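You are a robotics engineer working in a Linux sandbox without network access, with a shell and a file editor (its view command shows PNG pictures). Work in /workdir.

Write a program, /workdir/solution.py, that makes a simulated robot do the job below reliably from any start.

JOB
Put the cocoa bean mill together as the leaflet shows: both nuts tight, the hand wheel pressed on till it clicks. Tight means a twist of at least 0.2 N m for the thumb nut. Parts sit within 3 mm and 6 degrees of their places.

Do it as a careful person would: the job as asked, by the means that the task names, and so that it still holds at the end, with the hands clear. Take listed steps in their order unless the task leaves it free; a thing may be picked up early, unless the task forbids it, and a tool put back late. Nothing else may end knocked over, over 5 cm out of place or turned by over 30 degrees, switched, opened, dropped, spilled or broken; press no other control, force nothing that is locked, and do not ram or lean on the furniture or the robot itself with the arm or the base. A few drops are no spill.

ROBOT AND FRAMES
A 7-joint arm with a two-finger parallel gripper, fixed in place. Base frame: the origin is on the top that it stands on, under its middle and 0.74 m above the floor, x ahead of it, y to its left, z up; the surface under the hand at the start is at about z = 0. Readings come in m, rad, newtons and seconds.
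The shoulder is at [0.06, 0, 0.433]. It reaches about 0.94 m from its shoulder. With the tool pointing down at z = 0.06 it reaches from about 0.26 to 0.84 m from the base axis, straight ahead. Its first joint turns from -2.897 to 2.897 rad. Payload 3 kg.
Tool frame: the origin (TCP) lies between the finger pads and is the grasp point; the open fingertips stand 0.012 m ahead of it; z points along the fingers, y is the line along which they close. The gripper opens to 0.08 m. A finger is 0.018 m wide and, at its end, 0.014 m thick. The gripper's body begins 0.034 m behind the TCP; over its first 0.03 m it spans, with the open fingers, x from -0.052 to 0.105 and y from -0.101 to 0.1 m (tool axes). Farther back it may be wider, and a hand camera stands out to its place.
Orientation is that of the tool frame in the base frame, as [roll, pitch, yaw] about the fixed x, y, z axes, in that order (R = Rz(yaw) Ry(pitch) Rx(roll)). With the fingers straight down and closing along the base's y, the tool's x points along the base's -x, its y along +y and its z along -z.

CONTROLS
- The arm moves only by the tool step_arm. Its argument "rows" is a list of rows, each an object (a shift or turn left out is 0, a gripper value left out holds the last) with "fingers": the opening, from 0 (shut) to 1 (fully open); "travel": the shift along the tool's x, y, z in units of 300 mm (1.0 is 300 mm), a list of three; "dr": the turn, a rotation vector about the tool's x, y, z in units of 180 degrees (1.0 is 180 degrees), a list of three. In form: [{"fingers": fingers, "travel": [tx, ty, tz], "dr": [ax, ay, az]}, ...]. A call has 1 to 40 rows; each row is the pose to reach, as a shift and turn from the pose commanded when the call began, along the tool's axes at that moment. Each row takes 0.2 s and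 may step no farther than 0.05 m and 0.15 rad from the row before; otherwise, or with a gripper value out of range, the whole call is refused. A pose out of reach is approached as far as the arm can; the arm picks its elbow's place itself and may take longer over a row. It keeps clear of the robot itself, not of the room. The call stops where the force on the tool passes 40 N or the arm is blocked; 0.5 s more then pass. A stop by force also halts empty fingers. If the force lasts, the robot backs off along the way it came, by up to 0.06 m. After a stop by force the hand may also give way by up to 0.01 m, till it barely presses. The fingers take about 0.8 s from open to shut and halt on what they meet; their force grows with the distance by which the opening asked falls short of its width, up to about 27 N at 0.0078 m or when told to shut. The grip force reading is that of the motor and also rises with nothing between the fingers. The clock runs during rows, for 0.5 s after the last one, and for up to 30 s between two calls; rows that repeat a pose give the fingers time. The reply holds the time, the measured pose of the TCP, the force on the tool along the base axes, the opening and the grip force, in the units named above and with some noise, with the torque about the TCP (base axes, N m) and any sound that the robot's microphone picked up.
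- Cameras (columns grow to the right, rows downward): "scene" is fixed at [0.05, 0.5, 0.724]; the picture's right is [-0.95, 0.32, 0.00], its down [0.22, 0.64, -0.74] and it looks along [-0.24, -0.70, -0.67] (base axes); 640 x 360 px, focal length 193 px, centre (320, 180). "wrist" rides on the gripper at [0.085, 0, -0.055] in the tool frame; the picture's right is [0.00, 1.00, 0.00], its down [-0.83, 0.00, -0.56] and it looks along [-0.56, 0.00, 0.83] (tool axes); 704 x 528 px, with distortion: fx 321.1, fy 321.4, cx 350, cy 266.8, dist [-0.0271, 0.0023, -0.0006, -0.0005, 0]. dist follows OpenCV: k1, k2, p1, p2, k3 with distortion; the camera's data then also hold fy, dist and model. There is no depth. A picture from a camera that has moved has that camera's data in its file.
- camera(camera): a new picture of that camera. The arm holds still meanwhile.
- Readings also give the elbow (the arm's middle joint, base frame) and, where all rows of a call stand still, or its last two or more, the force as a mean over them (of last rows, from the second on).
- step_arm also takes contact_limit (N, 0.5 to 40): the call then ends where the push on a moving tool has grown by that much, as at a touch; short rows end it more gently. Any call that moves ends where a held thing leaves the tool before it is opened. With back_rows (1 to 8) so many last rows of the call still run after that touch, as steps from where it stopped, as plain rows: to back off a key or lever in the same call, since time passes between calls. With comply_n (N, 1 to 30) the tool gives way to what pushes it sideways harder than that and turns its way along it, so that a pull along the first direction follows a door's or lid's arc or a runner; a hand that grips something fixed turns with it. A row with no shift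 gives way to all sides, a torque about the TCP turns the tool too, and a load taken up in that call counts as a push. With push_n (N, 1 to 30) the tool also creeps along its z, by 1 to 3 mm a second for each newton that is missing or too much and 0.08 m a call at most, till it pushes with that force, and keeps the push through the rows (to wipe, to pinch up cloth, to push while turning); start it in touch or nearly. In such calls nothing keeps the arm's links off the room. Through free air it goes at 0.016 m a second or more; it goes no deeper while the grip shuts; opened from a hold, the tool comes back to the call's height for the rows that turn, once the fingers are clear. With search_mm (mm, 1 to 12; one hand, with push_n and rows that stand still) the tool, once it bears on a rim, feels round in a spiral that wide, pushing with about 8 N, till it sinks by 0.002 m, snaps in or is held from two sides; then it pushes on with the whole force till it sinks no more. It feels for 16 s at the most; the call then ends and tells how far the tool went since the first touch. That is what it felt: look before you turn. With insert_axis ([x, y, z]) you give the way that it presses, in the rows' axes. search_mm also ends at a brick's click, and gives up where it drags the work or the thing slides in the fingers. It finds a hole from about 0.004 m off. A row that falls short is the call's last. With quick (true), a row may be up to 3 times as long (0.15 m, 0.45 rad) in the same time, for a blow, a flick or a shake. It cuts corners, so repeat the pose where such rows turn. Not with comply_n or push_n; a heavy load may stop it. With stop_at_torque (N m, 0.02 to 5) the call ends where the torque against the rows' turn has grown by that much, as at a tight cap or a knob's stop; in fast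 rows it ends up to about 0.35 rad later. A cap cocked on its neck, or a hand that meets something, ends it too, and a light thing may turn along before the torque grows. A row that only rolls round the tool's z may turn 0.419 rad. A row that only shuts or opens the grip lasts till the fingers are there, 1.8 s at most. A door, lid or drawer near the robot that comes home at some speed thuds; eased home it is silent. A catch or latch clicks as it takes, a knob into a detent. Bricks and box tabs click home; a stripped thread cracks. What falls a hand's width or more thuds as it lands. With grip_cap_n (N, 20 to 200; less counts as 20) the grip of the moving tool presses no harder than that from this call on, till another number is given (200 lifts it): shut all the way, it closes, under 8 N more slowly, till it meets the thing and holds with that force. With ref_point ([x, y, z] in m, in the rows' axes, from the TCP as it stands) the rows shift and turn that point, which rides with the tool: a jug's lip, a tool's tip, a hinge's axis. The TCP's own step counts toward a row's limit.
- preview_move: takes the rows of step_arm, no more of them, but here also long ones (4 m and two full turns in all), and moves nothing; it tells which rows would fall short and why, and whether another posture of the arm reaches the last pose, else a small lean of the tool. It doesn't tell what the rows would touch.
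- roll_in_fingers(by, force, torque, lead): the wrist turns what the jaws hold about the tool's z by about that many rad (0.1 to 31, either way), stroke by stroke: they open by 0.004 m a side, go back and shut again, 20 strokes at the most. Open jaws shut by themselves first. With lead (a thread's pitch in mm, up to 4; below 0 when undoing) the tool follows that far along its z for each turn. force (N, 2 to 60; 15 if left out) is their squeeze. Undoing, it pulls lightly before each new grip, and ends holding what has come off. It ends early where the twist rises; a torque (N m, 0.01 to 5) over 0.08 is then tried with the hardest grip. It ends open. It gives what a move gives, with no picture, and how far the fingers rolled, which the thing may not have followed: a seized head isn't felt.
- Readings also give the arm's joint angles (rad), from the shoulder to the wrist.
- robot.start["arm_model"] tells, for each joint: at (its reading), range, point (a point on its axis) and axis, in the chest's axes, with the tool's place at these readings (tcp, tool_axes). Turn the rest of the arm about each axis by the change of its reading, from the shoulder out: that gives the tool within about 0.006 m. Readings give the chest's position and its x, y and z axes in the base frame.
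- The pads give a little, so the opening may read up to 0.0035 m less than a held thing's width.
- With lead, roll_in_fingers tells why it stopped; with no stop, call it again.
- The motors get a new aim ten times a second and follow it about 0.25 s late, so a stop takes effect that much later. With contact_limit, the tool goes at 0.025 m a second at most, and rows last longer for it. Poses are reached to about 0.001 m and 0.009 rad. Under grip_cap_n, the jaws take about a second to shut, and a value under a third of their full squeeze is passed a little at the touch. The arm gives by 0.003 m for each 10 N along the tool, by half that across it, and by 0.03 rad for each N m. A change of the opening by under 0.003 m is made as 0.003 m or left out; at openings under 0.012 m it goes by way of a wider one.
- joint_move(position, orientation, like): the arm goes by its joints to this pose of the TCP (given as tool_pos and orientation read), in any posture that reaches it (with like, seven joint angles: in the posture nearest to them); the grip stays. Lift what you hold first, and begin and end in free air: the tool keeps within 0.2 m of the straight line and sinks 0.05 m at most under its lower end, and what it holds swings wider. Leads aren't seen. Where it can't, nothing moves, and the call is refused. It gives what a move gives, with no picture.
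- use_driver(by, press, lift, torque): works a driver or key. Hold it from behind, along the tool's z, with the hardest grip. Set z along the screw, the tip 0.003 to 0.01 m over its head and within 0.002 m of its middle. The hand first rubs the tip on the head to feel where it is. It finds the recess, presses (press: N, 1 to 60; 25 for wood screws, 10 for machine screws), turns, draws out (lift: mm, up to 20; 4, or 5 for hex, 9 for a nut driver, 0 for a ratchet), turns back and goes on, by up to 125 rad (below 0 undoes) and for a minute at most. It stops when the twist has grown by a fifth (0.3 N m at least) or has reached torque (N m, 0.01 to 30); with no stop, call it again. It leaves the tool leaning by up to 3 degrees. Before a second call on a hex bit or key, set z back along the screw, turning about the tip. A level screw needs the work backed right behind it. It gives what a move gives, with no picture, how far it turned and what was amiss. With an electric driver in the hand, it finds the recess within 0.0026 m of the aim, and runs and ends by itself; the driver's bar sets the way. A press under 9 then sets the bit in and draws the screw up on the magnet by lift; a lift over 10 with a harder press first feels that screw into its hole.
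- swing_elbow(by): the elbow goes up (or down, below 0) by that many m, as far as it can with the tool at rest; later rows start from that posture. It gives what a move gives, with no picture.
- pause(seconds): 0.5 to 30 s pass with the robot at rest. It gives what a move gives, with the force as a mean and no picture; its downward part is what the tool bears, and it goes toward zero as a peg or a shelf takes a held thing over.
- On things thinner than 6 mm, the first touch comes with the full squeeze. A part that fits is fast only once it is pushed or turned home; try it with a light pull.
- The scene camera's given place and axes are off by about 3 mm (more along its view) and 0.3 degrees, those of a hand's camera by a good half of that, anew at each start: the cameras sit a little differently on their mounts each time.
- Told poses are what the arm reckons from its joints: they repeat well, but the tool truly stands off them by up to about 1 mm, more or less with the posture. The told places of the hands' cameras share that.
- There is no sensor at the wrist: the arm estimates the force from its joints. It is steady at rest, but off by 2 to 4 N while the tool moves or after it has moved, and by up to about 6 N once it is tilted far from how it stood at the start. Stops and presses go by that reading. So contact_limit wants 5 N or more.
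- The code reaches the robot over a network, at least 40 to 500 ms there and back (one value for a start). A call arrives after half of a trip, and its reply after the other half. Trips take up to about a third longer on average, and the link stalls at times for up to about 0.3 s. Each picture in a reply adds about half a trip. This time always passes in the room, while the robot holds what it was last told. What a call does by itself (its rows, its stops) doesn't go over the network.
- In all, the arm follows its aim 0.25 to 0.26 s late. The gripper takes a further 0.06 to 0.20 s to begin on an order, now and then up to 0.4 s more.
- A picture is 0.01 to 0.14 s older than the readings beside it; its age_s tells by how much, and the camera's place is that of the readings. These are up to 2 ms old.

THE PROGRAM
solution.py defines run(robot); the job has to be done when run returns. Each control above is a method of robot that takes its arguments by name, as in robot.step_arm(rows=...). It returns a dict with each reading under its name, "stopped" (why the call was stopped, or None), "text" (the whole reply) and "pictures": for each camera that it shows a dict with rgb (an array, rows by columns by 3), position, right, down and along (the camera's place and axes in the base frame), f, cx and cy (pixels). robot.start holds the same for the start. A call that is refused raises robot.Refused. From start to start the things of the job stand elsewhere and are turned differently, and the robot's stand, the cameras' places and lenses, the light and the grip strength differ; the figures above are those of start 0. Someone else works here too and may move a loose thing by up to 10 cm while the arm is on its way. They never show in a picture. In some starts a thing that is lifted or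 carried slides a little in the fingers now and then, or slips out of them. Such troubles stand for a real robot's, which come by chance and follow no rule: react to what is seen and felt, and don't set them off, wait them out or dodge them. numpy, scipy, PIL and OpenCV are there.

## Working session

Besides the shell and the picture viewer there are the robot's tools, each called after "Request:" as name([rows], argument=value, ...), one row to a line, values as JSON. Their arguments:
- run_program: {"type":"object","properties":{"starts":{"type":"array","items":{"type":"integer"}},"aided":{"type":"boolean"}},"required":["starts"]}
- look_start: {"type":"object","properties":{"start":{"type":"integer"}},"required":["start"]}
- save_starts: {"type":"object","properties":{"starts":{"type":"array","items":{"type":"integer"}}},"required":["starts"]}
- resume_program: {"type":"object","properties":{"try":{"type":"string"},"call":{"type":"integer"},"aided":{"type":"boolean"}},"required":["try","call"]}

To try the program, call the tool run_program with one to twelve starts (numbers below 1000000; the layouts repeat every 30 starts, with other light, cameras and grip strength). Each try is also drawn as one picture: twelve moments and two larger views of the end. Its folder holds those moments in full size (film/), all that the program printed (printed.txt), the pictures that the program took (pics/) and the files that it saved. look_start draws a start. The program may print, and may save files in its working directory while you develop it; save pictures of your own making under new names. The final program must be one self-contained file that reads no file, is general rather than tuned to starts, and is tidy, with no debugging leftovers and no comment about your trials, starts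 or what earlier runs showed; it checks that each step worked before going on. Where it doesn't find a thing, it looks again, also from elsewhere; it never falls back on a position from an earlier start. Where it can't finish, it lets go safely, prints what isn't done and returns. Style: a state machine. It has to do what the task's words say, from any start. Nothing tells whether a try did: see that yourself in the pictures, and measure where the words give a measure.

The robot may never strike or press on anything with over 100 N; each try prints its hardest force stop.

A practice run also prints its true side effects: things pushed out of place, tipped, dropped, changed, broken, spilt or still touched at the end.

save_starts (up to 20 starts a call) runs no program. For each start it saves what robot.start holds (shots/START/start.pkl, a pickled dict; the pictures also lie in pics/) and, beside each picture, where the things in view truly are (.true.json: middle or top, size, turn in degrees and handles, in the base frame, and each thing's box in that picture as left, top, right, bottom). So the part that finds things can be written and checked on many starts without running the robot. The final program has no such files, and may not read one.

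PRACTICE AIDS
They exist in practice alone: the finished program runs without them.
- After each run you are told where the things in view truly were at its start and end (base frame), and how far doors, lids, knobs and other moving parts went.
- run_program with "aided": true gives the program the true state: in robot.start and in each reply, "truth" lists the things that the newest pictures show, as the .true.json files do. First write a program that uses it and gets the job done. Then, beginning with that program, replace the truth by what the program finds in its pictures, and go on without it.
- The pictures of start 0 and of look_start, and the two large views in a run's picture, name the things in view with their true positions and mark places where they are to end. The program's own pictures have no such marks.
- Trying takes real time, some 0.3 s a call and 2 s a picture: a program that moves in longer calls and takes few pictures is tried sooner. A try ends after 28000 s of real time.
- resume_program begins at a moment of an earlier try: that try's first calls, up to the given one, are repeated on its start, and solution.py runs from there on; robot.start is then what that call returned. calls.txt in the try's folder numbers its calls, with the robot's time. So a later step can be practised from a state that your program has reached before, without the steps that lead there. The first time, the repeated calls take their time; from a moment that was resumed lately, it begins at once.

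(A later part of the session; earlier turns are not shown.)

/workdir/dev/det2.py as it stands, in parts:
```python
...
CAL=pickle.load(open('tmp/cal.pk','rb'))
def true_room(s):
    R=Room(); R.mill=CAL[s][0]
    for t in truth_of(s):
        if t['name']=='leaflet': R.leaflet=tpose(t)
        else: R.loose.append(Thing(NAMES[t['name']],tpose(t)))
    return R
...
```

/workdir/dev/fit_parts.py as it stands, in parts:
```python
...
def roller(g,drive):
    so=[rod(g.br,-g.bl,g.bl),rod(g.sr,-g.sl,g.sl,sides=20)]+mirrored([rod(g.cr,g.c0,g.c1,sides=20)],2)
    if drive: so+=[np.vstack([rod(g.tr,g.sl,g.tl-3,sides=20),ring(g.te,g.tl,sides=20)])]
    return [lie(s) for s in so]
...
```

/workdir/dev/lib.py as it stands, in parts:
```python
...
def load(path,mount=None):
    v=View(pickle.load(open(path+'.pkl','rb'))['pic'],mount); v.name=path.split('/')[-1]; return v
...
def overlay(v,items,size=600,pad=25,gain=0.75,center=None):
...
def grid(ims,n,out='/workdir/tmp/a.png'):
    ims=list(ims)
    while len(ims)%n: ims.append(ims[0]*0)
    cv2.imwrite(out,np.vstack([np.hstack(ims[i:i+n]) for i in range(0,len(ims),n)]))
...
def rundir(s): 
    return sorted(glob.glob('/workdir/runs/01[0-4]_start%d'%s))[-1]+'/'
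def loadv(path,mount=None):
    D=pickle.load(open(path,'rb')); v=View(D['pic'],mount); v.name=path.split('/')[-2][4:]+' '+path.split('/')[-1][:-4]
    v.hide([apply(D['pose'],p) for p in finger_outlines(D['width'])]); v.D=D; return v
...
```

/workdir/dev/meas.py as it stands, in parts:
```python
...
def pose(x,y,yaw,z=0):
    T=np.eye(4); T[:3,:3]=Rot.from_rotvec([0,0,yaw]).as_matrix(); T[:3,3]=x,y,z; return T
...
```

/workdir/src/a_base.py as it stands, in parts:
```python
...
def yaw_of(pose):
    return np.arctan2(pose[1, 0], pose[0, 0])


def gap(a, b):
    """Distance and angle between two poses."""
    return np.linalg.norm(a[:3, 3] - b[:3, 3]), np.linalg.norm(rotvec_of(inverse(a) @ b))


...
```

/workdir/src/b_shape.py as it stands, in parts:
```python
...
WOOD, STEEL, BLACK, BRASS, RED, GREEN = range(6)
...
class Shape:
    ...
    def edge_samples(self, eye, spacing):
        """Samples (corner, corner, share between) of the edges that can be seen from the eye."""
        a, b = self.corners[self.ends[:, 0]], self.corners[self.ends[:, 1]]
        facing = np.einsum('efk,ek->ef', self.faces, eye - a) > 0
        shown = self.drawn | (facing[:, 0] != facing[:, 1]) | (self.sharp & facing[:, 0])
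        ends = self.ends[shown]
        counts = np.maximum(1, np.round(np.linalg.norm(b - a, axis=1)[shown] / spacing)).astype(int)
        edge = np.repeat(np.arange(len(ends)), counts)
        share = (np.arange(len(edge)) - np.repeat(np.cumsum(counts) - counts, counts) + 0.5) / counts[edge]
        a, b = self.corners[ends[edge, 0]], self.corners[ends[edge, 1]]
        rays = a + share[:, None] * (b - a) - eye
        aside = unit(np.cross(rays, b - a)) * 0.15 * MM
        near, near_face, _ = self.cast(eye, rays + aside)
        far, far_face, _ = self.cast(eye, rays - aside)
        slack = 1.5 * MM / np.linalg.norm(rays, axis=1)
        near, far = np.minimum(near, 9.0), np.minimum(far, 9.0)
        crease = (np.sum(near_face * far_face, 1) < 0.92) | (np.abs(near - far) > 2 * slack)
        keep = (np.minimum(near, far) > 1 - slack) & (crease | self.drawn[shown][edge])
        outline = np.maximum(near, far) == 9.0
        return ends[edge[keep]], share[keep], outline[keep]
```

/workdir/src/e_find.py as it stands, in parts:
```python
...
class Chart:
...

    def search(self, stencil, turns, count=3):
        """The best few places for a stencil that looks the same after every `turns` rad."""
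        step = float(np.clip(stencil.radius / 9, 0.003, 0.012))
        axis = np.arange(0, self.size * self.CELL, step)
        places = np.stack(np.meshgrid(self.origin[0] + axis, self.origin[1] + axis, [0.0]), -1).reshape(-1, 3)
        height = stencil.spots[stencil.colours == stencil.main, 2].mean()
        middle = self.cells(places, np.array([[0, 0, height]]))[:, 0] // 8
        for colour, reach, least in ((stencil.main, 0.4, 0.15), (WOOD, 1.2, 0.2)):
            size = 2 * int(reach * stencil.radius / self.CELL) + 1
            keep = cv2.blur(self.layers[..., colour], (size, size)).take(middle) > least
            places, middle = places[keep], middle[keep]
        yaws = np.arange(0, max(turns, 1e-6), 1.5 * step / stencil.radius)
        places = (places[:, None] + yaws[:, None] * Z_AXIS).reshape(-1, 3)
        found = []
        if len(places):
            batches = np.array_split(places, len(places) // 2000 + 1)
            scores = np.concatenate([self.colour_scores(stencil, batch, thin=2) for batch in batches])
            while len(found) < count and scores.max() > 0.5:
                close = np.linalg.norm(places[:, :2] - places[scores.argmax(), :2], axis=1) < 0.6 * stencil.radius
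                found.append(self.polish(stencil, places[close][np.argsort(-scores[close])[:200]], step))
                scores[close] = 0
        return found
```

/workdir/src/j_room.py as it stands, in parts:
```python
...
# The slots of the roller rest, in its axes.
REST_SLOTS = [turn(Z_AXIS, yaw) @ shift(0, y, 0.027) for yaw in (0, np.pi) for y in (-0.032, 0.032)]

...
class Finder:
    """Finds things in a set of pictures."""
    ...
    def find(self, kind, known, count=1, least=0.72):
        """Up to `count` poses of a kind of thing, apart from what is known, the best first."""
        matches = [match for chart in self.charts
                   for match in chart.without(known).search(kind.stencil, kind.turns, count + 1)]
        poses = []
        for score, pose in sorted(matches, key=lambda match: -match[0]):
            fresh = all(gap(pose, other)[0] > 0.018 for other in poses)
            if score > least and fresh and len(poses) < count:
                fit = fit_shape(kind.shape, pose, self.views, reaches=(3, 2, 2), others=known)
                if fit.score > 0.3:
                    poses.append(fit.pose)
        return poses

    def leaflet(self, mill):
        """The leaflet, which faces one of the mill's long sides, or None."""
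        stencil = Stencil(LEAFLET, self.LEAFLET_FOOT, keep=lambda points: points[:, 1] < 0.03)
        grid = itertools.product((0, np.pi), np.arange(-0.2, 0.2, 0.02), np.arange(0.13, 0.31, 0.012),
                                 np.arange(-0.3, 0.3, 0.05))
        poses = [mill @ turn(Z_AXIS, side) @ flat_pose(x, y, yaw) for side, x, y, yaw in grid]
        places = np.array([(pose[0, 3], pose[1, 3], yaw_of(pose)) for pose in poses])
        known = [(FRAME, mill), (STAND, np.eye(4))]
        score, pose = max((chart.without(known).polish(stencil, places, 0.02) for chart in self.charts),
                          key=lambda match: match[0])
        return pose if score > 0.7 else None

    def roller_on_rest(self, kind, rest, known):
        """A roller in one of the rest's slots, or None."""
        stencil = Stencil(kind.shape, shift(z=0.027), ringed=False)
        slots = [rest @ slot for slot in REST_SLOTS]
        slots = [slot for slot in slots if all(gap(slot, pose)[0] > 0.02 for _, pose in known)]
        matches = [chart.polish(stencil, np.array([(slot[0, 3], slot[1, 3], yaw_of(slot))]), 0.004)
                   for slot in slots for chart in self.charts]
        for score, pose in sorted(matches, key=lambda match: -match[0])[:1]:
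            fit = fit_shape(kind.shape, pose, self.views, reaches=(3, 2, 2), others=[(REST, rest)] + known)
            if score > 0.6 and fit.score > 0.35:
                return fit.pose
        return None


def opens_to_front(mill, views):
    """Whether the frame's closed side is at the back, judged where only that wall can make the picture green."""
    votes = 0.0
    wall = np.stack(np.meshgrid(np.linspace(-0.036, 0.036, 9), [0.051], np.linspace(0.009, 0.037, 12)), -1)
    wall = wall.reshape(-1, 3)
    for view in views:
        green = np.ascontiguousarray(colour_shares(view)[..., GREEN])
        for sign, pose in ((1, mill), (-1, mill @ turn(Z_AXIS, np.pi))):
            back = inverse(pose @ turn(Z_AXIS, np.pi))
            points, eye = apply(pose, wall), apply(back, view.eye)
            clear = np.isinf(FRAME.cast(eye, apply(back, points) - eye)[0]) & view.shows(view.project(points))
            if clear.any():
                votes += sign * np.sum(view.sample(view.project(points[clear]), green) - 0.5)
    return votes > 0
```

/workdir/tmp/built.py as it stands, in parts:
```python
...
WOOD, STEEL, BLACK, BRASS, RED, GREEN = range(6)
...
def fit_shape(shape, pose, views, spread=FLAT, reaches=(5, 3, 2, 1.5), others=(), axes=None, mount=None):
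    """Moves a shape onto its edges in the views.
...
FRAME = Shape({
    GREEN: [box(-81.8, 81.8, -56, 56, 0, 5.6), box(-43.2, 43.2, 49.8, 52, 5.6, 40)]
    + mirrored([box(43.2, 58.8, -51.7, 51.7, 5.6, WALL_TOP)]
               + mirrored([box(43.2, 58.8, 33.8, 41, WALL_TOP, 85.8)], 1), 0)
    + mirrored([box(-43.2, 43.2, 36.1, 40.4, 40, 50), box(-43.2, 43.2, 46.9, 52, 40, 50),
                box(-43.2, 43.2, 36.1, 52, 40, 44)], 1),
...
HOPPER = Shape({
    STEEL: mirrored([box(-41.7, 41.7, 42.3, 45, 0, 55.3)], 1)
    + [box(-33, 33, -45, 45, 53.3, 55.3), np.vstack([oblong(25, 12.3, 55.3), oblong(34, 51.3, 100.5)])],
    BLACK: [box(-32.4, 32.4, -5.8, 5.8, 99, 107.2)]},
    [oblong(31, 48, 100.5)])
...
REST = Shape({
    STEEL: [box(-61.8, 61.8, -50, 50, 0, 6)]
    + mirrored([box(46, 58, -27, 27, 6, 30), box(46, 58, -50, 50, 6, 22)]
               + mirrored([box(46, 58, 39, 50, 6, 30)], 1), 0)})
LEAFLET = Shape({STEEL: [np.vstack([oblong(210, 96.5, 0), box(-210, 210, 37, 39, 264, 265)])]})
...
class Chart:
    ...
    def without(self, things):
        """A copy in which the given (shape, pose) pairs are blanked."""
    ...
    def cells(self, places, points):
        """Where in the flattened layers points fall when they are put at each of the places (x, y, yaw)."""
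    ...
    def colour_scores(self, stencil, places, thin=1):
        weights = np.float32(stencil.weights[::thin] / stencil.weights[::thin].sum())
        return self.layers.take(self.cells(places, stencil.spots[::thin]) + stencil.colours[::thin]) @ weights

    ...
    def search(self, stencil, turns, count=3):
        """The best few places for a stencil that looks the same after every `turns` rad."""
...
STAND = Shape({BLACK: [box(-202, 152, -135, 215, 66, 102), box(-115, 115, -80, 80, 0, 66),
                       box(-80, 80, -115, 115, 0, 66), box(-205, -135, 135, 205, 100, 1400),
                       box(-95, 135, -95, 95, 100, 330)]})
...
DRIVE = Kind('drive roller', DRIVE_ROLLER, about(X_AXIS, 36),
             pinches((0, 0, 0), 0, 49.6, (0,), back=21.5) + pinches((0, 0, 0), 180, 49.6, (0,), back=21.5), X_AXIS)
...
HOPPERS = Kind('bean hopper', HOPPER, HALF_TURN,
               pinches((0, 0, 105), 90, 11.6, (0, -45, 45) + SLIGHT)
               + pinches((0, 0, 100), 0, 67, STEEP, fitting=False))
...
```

View /workdir/tmp/a.png

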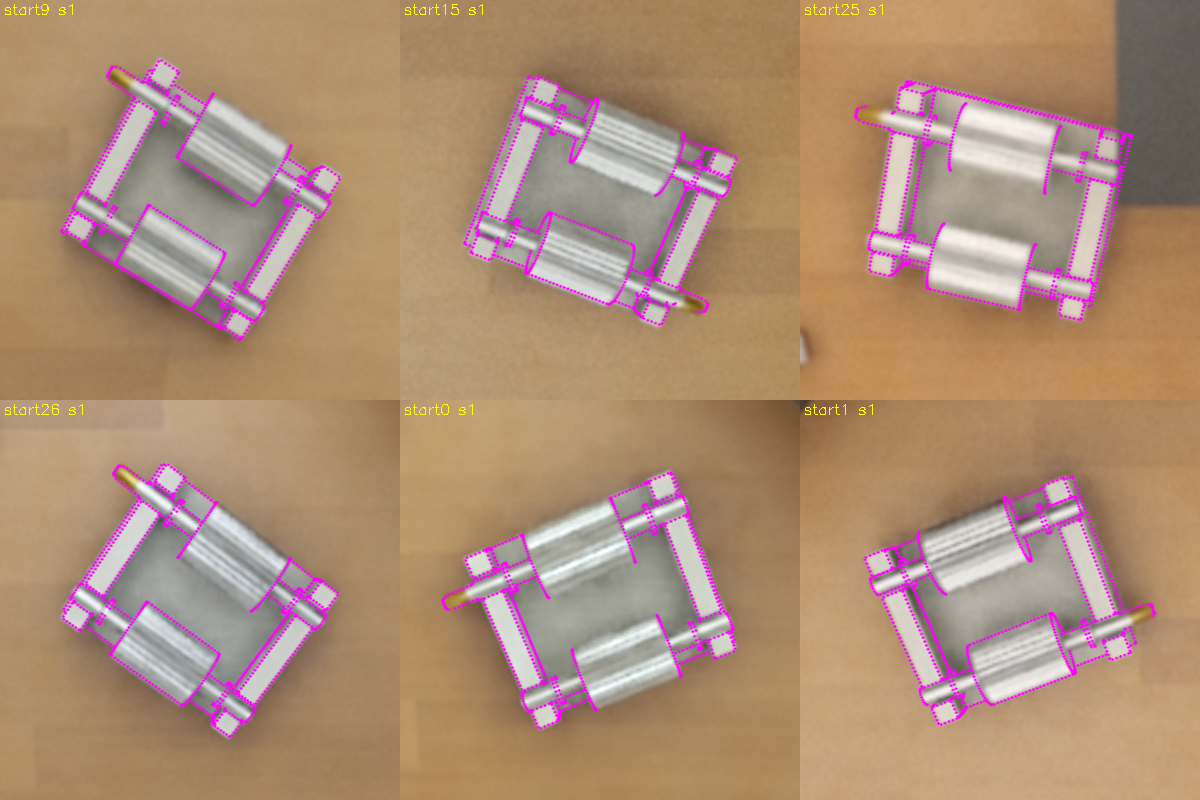

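```bash
cd /workdir && export OMP_NUM_THREADS=1 OPENBLAS_NUM_THREADS=1 && python3 - <<'EOF'
import re
p='src/b_shape.py'; s=open(p).read()
s=s.replace("keep = (np.minimum(near, far) > 1 - slack) & (crease","keep = (np.maximum(near, far) > 1 - slack) & (crease")
open(p,'w').write(s)
p='src/j_room.py'; s=open(p).read()
s=s.replace("for y in (-0.032, 0.032)]","for y in (-0.033, 0.033)]")
s=s.replace("search(kind.stencil, kind.turns, count + 1)]","search(kind.stencil, kind.turns, count + 7)]")
a=s.index("    def roller_on_rest"); b=s.index("def opens_to_front")
s=s[:a]+'''    def roller_on_rest(self, kind, rest, known):
        """A roller in one of the rest's slots, or None. Its brass tip tells the drive roller."""
        slots = [rest @ slot for slot in REST_SLOTS]
        slots = [slot for slot in slots if all(gap(slot, pose)[0] > 0.02 for _, pose in known)]
        tip = np.c_[np.linspace(0.064, 0.074, 6), np.zeros(6), np.full(6, 0.002)]
        brass = [max(chart.layers.take(chart.cells(np.array([place_of(slot)]), tip + (0, 0, slot[2, 3])) + BRASS).mean()
                     for chart in self.charts) for slot in slots]
        if kind is DRIVE:
            slots = [slots[np.argmax(brass)]] if max(brass) > 0.2 else []
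        fits = [fit_shape(kind.shape, slot, self.views, (0.002, 0.001, 0, 0, 0, 0.01), (3, 2, 2),
                          [(REST, rest)] + known, axes=slot) for slot in slots]
        best = max(fits, key=lambda fit: fit.score, default=None)
        print('   ', np.round(brass,2), [round(f.score,2) for f in fits])
        return best.pose if best is not None and best.score > 0.35 else None


'''+s[b:]
open(p,'w').write(s)
p='src/a_base.py'; s=open(p).read()
s=s.replace('''def gap(a, b):''','''def place_of(pose):
    return pose[0, 3], pose[1, 3], yaw_of(pose)


def gap(a, b):''')
open(p,'w').write(s)
p='src/j_room.py'; s=open(p).read()
s=s.replace("places = np.array([(pose[0, 3], pose[1, 3], yaw_of(pose)) for pose in poses])","places = np.array([place_of(pose) for pose in poses])")
open(p,'w').write(s)
EOF
(python3 dev/det2.py $(seq 0 14) > tmp/d1.txt &  python3 dev/det2.py $(seq 15 29) > tmp/d2.txt; wait); cat tmp/d1.txt tmp/d2.txt | paste - - - | sed 's/  */ /g; s/L [0-9]*\/[0-9]* front 10//' | cut -c1-230
```

```text
 [0. 0. 0.88 0. ] [np.float64(0.51)]	 [0. 0.] [np.float64(0.59), np.float64(0.59)]	0 3s  rest 0/0 roll 2/0 roll 1/0 hopp 1/0 pan 1/0 whee 2/0 bloc 0/0,0/0 bar 1/0,1/0 nut 1/0,1/0
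 [0.77 0. 0. 0. ] [np.float64(0.61)]	 [0. 0.] [np.float64(0.64), np.float64(0.64)]	1 3s  rest 1/0 roll 1/0 roll 2/0 hopp 1/0 pan 2/0 whee 1/0 bloc 2/0,1/1 bar 1/0,1/0 nut 0/0,1/0
 [0.93 0. 0. 0. ] [np.float64(0.6)]	 [0. 0.] [np.float64(0.49), np.float64(0.49)]	2 2s  rest 0/0 roll 1/0 roll 0/0 hopp MISS pan 1/0 whee 0/0 bloc 1/0,0/0 bar 0/0,1/0 nut 0/0,1/0
 [0. 0. 0.83 0. ] [np.float64(0.64)]	 [0. 0.] [np.float64(0.63), np.float64(0.63)]	3 3s  rest 0/0 roll 1/1 roll 1/1 hopp 1/0 pan 0/0 whee 0/0 bloc 1/0,0/0 bar 0/0,0/0 nut 0/0,1/0
 [0. 0. 0.75 0. ] [np.float64(0.62)]	 [0. 0.] [np.float64(0.6), np.float64(0.6)]	4 3s  rest 1/0 roll 1/0 roll 1/0 hopp 0/0 pan 0/0 whee 0/0 bloc 0/0,0/0 bar 0/0,0/0 nut 1/0,0/0
 [0. 0. 0.8 0. ] [np.float64(0.64)]	 [0. 0.] [np.float64(0.58), np.float64(0.58)]	5 2s  rest 0/0 roll 1/0 roll 0/0 hopp 1/0 pan 1/1 whee 1/0 bloc 0/1,1/1 bar 1/1,0/0 nut 1/0,1/0
 [0. 0. 0.81 0. ] [np.float64(0.61)]	 [0. 0.] [np.float64(0.64), np.float64(0.64)]	6 3s  rest 2/0 roll 1/0 roll 0/0 hopp 1/0 pan 1/1 whee 2/0 bloc 0/0,1/1 bar 1/0,1/0 nut 1/0,1/0
 [0. 0. 0.89 0. ] [np.float64(0.7)]	 [0. 0.] [np.float64(0.66), np.float64(0.66)]	7 3s  rest 1/0 roll 1/0 roll 1/0 hopp 1/0 pan 0/0 whee 0/0 bloc 1/1,1/0 bar 0/0,1/0 nut 1/0,1/0
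 [0. 0. 0.9 0. ] [np.float64(0.55)]	 [0. 0.] [np.float64(0.57), np.float64(0.57)]	8 3s  rest 0/0 roll 1/0 roll 1/0 hopp MISS pan 1/1 whee 1/0 bloc 0/0,1/1 bar 1/0,1/1 nut 1/0,1/0
 [0. 0. 0.76 0. ] [np.float64(0.55)]	 [0. 0.] [np.float64(0.58), np.float64(0.58)]	9 2s  rest 1/0 roll 1/0 roll 2/0 hopp 1/0 pan 0/0 whee 0/0 bloc 1/0,0/0 bar 1/0,1/0 nut 1/0,1/0
 [0. 0. 0.88 0. ] [np.float64(0.64)]	 [0. 0.] [np.float64(0.65), np.float64(0.65)]	10 3s  rest 1/0 roll 2/0 roll 1/0 hopp 1/0 pan 1/0 whee 1/0 bloc 1/0,1/0 bar 1/1,1/0 nut 1/0,1/0
 [0.71 0. 0. 0. ] [np.float64(0.69)]	 [0. 0.] [np.float64(0.61), np.float64(0.61)]	11 3s  rest 0/0 roll 1/0 roll 1/0 hopp 1/0 pan 1/0 whee 1/0 bloc 0/0,0/0 bar 0/0,1/0 nut 1/0,1/0
 [0.82 0. 0. 0. ] [np.float64(0.56)]	 [0. 0.] [np.float64(0.63), np.float64(0.63)]	12 3s  rest 1/0 roll 1/0 roll 1/0 hopp 2/0 pan 1/0 whee 3/0 bloc 1/0,1/1 bar 1/0,1/0 nut 1/0,1/0
 [0. 0. 0.86 0. ] [np.float64(0.57)]	 [0. 0.] [np.float64(0.57), np.float64(0.57)]	13 2s  rest 1/0 roll 0/0 roll 1/0 hopp 1/0 pan 1/0 whee 0/0 bloc 1/1,0/0 bar 0/0,0/0 nut 0/0,0/0
 [0. 0. 0.89 0. ] [np.float64(0.67)]	 [0. 0.] [np.float64(0.66), np.float64(0.66)]	14 3s  rest 1/0 roll 2/0 roll 1/0 hopp 1/0 pan 0/0 whee 0/0 bloc 1/0,1/0 bar 1/0,2/1 nut 1/0,0/0
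 [0. 0. 0.65 0. ] [np.float64(0.63)]	 [0. 0.] [np.float64(0.65), np.float64(0.65)]	15 3s  rest 1/0 roll 1/0 roll 1/1 hopp 2/0 pan 0/0 whee 2/0 bloc 0/1,1/1 bar 0/0,1/0 nut 1/0,1/0
 [0. 0. 0.79 0. ] [np.float64(0.63)]	 [0. 0.] [np.float64(0.62), np.float64(0.62)]	16 3s  rest 1/0 roll 0/1 roll 0/0 hopp 1/0 pan 1/0 whee 1/0 bloc 1/0,1/0 bar 1/0,1/0 nut 1/0,0/0
 [0. 0. 0.79 0. ] [np.float64(0.62)]	 [0. 0.] [np.float64(0.63), np.float64(0.63)]	17 3s  rest 0/0 roll 1/0 roll 1/0 hopp MISS pan 1/0 whee 0/0 bloc 1/0,1/0 bar 0/0,1/0 nut 1/0,1/0
 [0.88 0. 0. 0. ] [np.float64(0.61)]	 [0. 0.] [np.float64(0.54), np.float64(0.54)]	18 1s L 1/0 front 00 rest 4/1 roll 4/0 roll 4/1 hopp 5/0 pan 2/1 whee 4/0 bloc 1/1,2/0 bar 3/0,2/1 nut 1/0,4/0
 [0. 0. 0.75 0. ] [np.float64(0.54)]	 [0. 0.] [np.float64(0.62), np.float64(0.62)]	19 3s  rest 1/0 roll 2/0 roll 2/0 hopp 2/0 pan 2/0 whee 1/0 bloc 1/0,2/0 bar 2/0,1/0 nut 2/0,3/0
 [0. 0. 0.82 0. ] [np.float64(0.56)]	 [0. 0.] [np.float64(0.52), np.float64(0.52)]	20 3s  rest 2/0 roll 2/0 roll 3/0 hopp 1/0 pan 0/0 whee 1/0 bloc 2/0,2/0 bar 3/0,2/0 nut 1/0,0/0
 [0.77 0. 0. 0. ] [np.float64(0.57)]	 [0. 0.] [np.float64(0.59), np.float64(0.59)]	21 3s  rest 0/0 roll 1/0 roll 1/0 hopp 0/0 pan 1/0 whee 1/0 bloc 0/0,1/0 bar 1/0,1/0 nut 1/0,1/0
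 [0. 0. 0.8 0. ] [np.float64(0.61)]	 [0. 0.] [np.float64(0.62), np.float64(0.62)]	22 3s  rest 1/0 roll 0/0 roll 0/0 hopp 0/0 pan 1/0 whee 1/0 bloc 1/0,1/0 bar 0/0,1/1 nut 0/0,1/0
 [0. 0. 0.78 0. ] [np.float64(0.53)]	 [0. 0.] [np.float64(0.54), np.float64(0.54)]	23 2s  rest 1/0 roll 0/0 roll 1/1 hopp MISS pan 1/0 whee 0/0 bloc 1/1,1/0 bar 1/0,1/0 nut 1/0,0/0
 [0. 0. 0.75 0. ] [np.float64(0.7)]	 [0. 0.] [np.float64(0.65), np.float64(0.65)]	24 2s  rest 0/0 roll 1/0 roll 1/0 hopp 1/0 pan 1/0 whee 2/0 bloc 1/0,1/0 bar 0/0,0/1 nut 1/0,1/0
 [0. 0. 0.77 0. ] [np.float64(0.44)]	 [0. 0.] [np.float64(0.49), np.float64(0.49)]	25 3s  rest 0/0 roll 2/0 roll 1/0 hopp MISS pan 1/0 whee 2/0 bloc 1/0,1/0 bar 1/0,0/1 nut 0/0,1/0
 [0. 0. 0.81 0. ] [np.float64(0.61)]	 [0. 0.] [np.float64(0.56), np.float64(0.56)]	26 2s  rest 1/0 roll 0/0 roll 2/0 hopp 1/0 pan 2/1 whee 1/0 bloc 1/0,1/0 bar 0/0,0/0 nut 0/0,1/0
 [0. 0. 0.73 0. ] [np.float64(0.55)]	 [0. 0.] [np.float64(0.65), np.float64(0.65)]	27 2s  rest 1/0 roll 1/0 roll 0/0 hopp 1/1 pan 1/0 whee 0/0 bloc 1/0,1/0 bar 1/0,1/0 nut 1/0,1/0
 [0. 0. 0.98 0. ] [np.float64(0.55)]	 [0. 0.] [np.float64(0.63), np.float64(0.63)]	28 3s  rest 1/0 roll 1/1 roll 1/0 hopp 2/0 pan 2/1 whee 2/0 bloc 2/0,1/0 bar 2/0,3/0 nut 2/0,2/0
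 [0. 0. 0.9 0. ] [np.float64(0.63)]	 [0. 0.] [np.float64(0.68), np.float64(0.68)]	29 3s  rest 0/0 roll 1/0 roll 1/0 hopp 2/0 pan 1/0 whee 1/0 bloc 0/0,2/0 bar 0/1,0/0 nut 1/0,1/0
```

```bash
cd /workdir && export OMP_NUM_THREADS=1 OPENBLAS_NUM_THREADS=1 && sed -i '/print(.   ., np.round(brass/d' src/j_room.py && cat > dev/det3.py <<'EOF'
from det2 import *
ims=[]
for s in map(int,sys.argv[1:]):
    R=true_room(s); V=[loadv(f,CAL[s][1]) for f in sorted(glob.glob(rundir(s)+'s?.pkl'))]
    F=Finder(V); known=[(FRAME,R.mill),(STAND,np.eye(4)),(LEAFLET,R.leaflet)]
    T=[t for t in R.loose if t.kind is HOPPERS][0].pose
    c=F.charts[2].without(known); st=HOPPERS.stencil; pl=np.array([place_of(T)])
    vals=c.layers.take(c.cells(pl,st.spots)+st.colours)[0]
    print(s,c.colour_scores(st,pl),{int(k):round(float(vals[st.colours==k].mean()),2) for k in np.unique(st.colours)},st.radius)
    height = st.spots[st.colours == st.main, 2].mean()
    middle = c.cells(pl, np.array([[0, 0, height]]))[:, 0] // 8
    for colour, reach, least in ((st.main, 0.4, 0.15), (WOOD, 1.2, 0.2)):
        size = 2 * int(reach * st.radius / c.CELL) + 1
        print('  ',cv2.blur(c.layers[..., colour], (size, size)).take(middle))
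    ims.append(overlay(V[2],[(HOPPER,T)],size=330,pad=60))
grid(ims,5)
EOF
python3 dev/det3.py 2 8 17 23 25
```

```text
2 [0.7254] {0: 0.53, 1: 0.83, 2: 0.87} 0.06952826763266869
   [0.5361]
   [0.5855]
8 [0.7385] {0: 0.66, 1: 0.68, 2: 0.97} 0.06952826763266869
   [0.2815]
   [0.6369]
17 [0.7664] {0: 0.67, 1: 0.78, 2: 0.9} 0.06952826763266869
   [0.3923]
   [0.6311]
23 [0.7663] {0: 0.71, 1: 0.86, 2: 0.7} 0.06952826763266869
   [0.7134]
   [0.2972]
25 [0.7235] {0: 0.58, 1: 0.78, 2: 0.87} 0.06952826763266869
   [0.4508]
   [0.5947]
```

View /workdir/tmp/a.png

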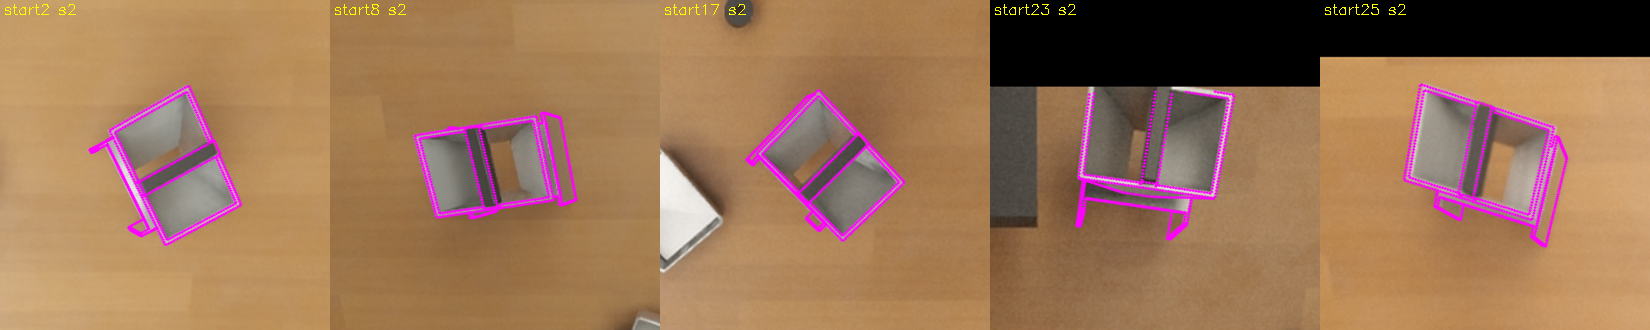

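```bash
cd /workdir && export OMP_NUM_THREADS=1 OPENBLAS_NUM_THREADS=1 && python3 - <<'EOF'
p='src/j_room.py'; s=open(p).read()
s=s.replace("""        matches = [match for chart in self.charts
                   for match in chart.without(known).search(kind.stencil, kind.turns, count + 7)]""","""        matches = [match for chart in self.charts for match in chart.without(known).search(kind.stencil, kind.turns)]""")
open(p,'w').write(s)
p='src/e_find.py'; s=open(p).read()
s=s.replace("def search(self, stencil, turns, count=3):","def search(self, stencil, turns, count=45):").replace("The best few places for","The likely places for")
open(p,'w').write(s)
EOF
python3 dev/det2.py 2 8 17 23 25 16 14 24; python3 - <<'EOF'
import pickle,numpy as np
C=pickle.load(open('/workdir/tmp/cal.pk','rb'))
for s,(F,m) in sorted(C.items()): print(s,np.round(F[:2,3],2),'r %.2f yaw %.0f'%(np.hypot(*F[:2,3]),np.degrees(np.arctan2(F[1,0],F[0,0]))),end=' | ')
EOF
```

```text
2 3s L 1/0 front 10 rest 0/0 roll 1/0 roll 0/0 hopp 1/0 pan 1/0 whee 0/0 bloc 1/0,0/0 bar 0/0,1/0 nut 0/0,1/0
8 3s L 3/0 front 10 rest 0/0 roll 1/0 roll 1/0 hopp 1/0 pan 1/1 whee 1/0 bloc 0/0,1/1 bar 1/0,1/1 nut 1/0,1/0
17 3s L 2/0 front 10 rest 0/0 roll 1/0 roll 1/0 hopp 1/0 pan 1/0 whee 0/0 bloc 1/0,1/0 bar 0/0,1/0 nut 1/0,1/0
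23 3s L 1/0 front 10 rest 1/0 roll 0/0 roll 1/1 hopp 0/0 pan 1/0 whee 0/0 bloc 1/1,1/0 bar 1/0,1/0 nut 1/0,0/0
25 3s L 3/0 front 10 rest 0/0 roll 2/0 roll 1/0 hopp 2/0 pan 1/0 whee 2/0 bloc 1/0,1/0 bar 1/0,0/1 nut 0/0,1/0
16 3s L 3/0 front 10 rest 1/0 roll 0/1 roll 0/0 hopp 1/0 pan 1/0 whee 1/0 bloc 1/0,1/0 bar 1/0,1/0 nut 1/0,0/0
14 4s L 2/0 front 10 rest 1/0 roll 2/0 roll 1/0 hopp 1/0 pan 0/0 whee 0/0 bloc 1/0,1/0 bar 1/0,2/1 nut 1/0,0/0
24 4s L 3/0 front 10 rest 0/0 roll 1/0 roll 1/0 hopp 1/0 pan 1/0 whee 2/0 bloc 1/0,1/0 bar 0/0,0/1 nut 1/0,1/0
0 [ 0.49 -0.11] r 0.51 yaw -45 | 1 [0.47 0.28] r 0.55 yaw 45 | 2 [0.4  0.21] r 0.45 yaw 45 | 3 [0.48 0.27] r 0.55 yaw 0 | 4 [0.27 0.37] r 0.46 yaw -90 | 5 [0.27 0.47] r 0.54 yaw -90 | 6 [0.48 0.27] r 0.55 yaw -0 | 7 [0.48 0.27] r 0.55 yaw -0 | 8 [0.43 0.27] r 0.51 yaw -0 | 9 [0.45 0.14] r 0.47 yaw -135 | 10 [0.38 0.  ] r 0.38 yaw -135 | 11 [0.47 0.28] r 0.55 yaw 45 | 12 [0.47 0.28] r 0.55 yaw 45 | 13 [0.27 0.37] r 0.46 yaw -90 | 14 [ 0.47 -0.27] r 0.54 yaw 180 | 15 [0.27 0.47] r 0.54 yaw -90 | 16 [0.53 0.27] r 0.59 yaw 0 | 17 [0.53 0.17] r 0.56 yaw -0 | 18 [ 0.53 -0.03] r 0.53 yaw -0 | 19 [ 0.49 -0.19] r 0.53 yaw -45 | 20 [0.52 0.14] r 0.54 yaw -135 | 21 [0.48 0.27] r 0.55 yaw 0 | 22 [ 0.27 -0.43] r 0.51 yaw -90 | 23 [ 0.47 -0.27] r 0.54 yaw -180 | 24 [ 0.53 -0.15] r 0.55 yaw -45 | 25 [0.43 0.17] r 0.46 yaw -0 | 26 [ 0.53 -0.22] r 0.57 yaw -45 | 27 [0.45 0.07] r 0.46 yaw -135 | 28 [ 0.53 -0.22] r 0.57 yaw -45 | 29 [ 0.27 -0.48] r 0.55 yaw -90 | 
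```

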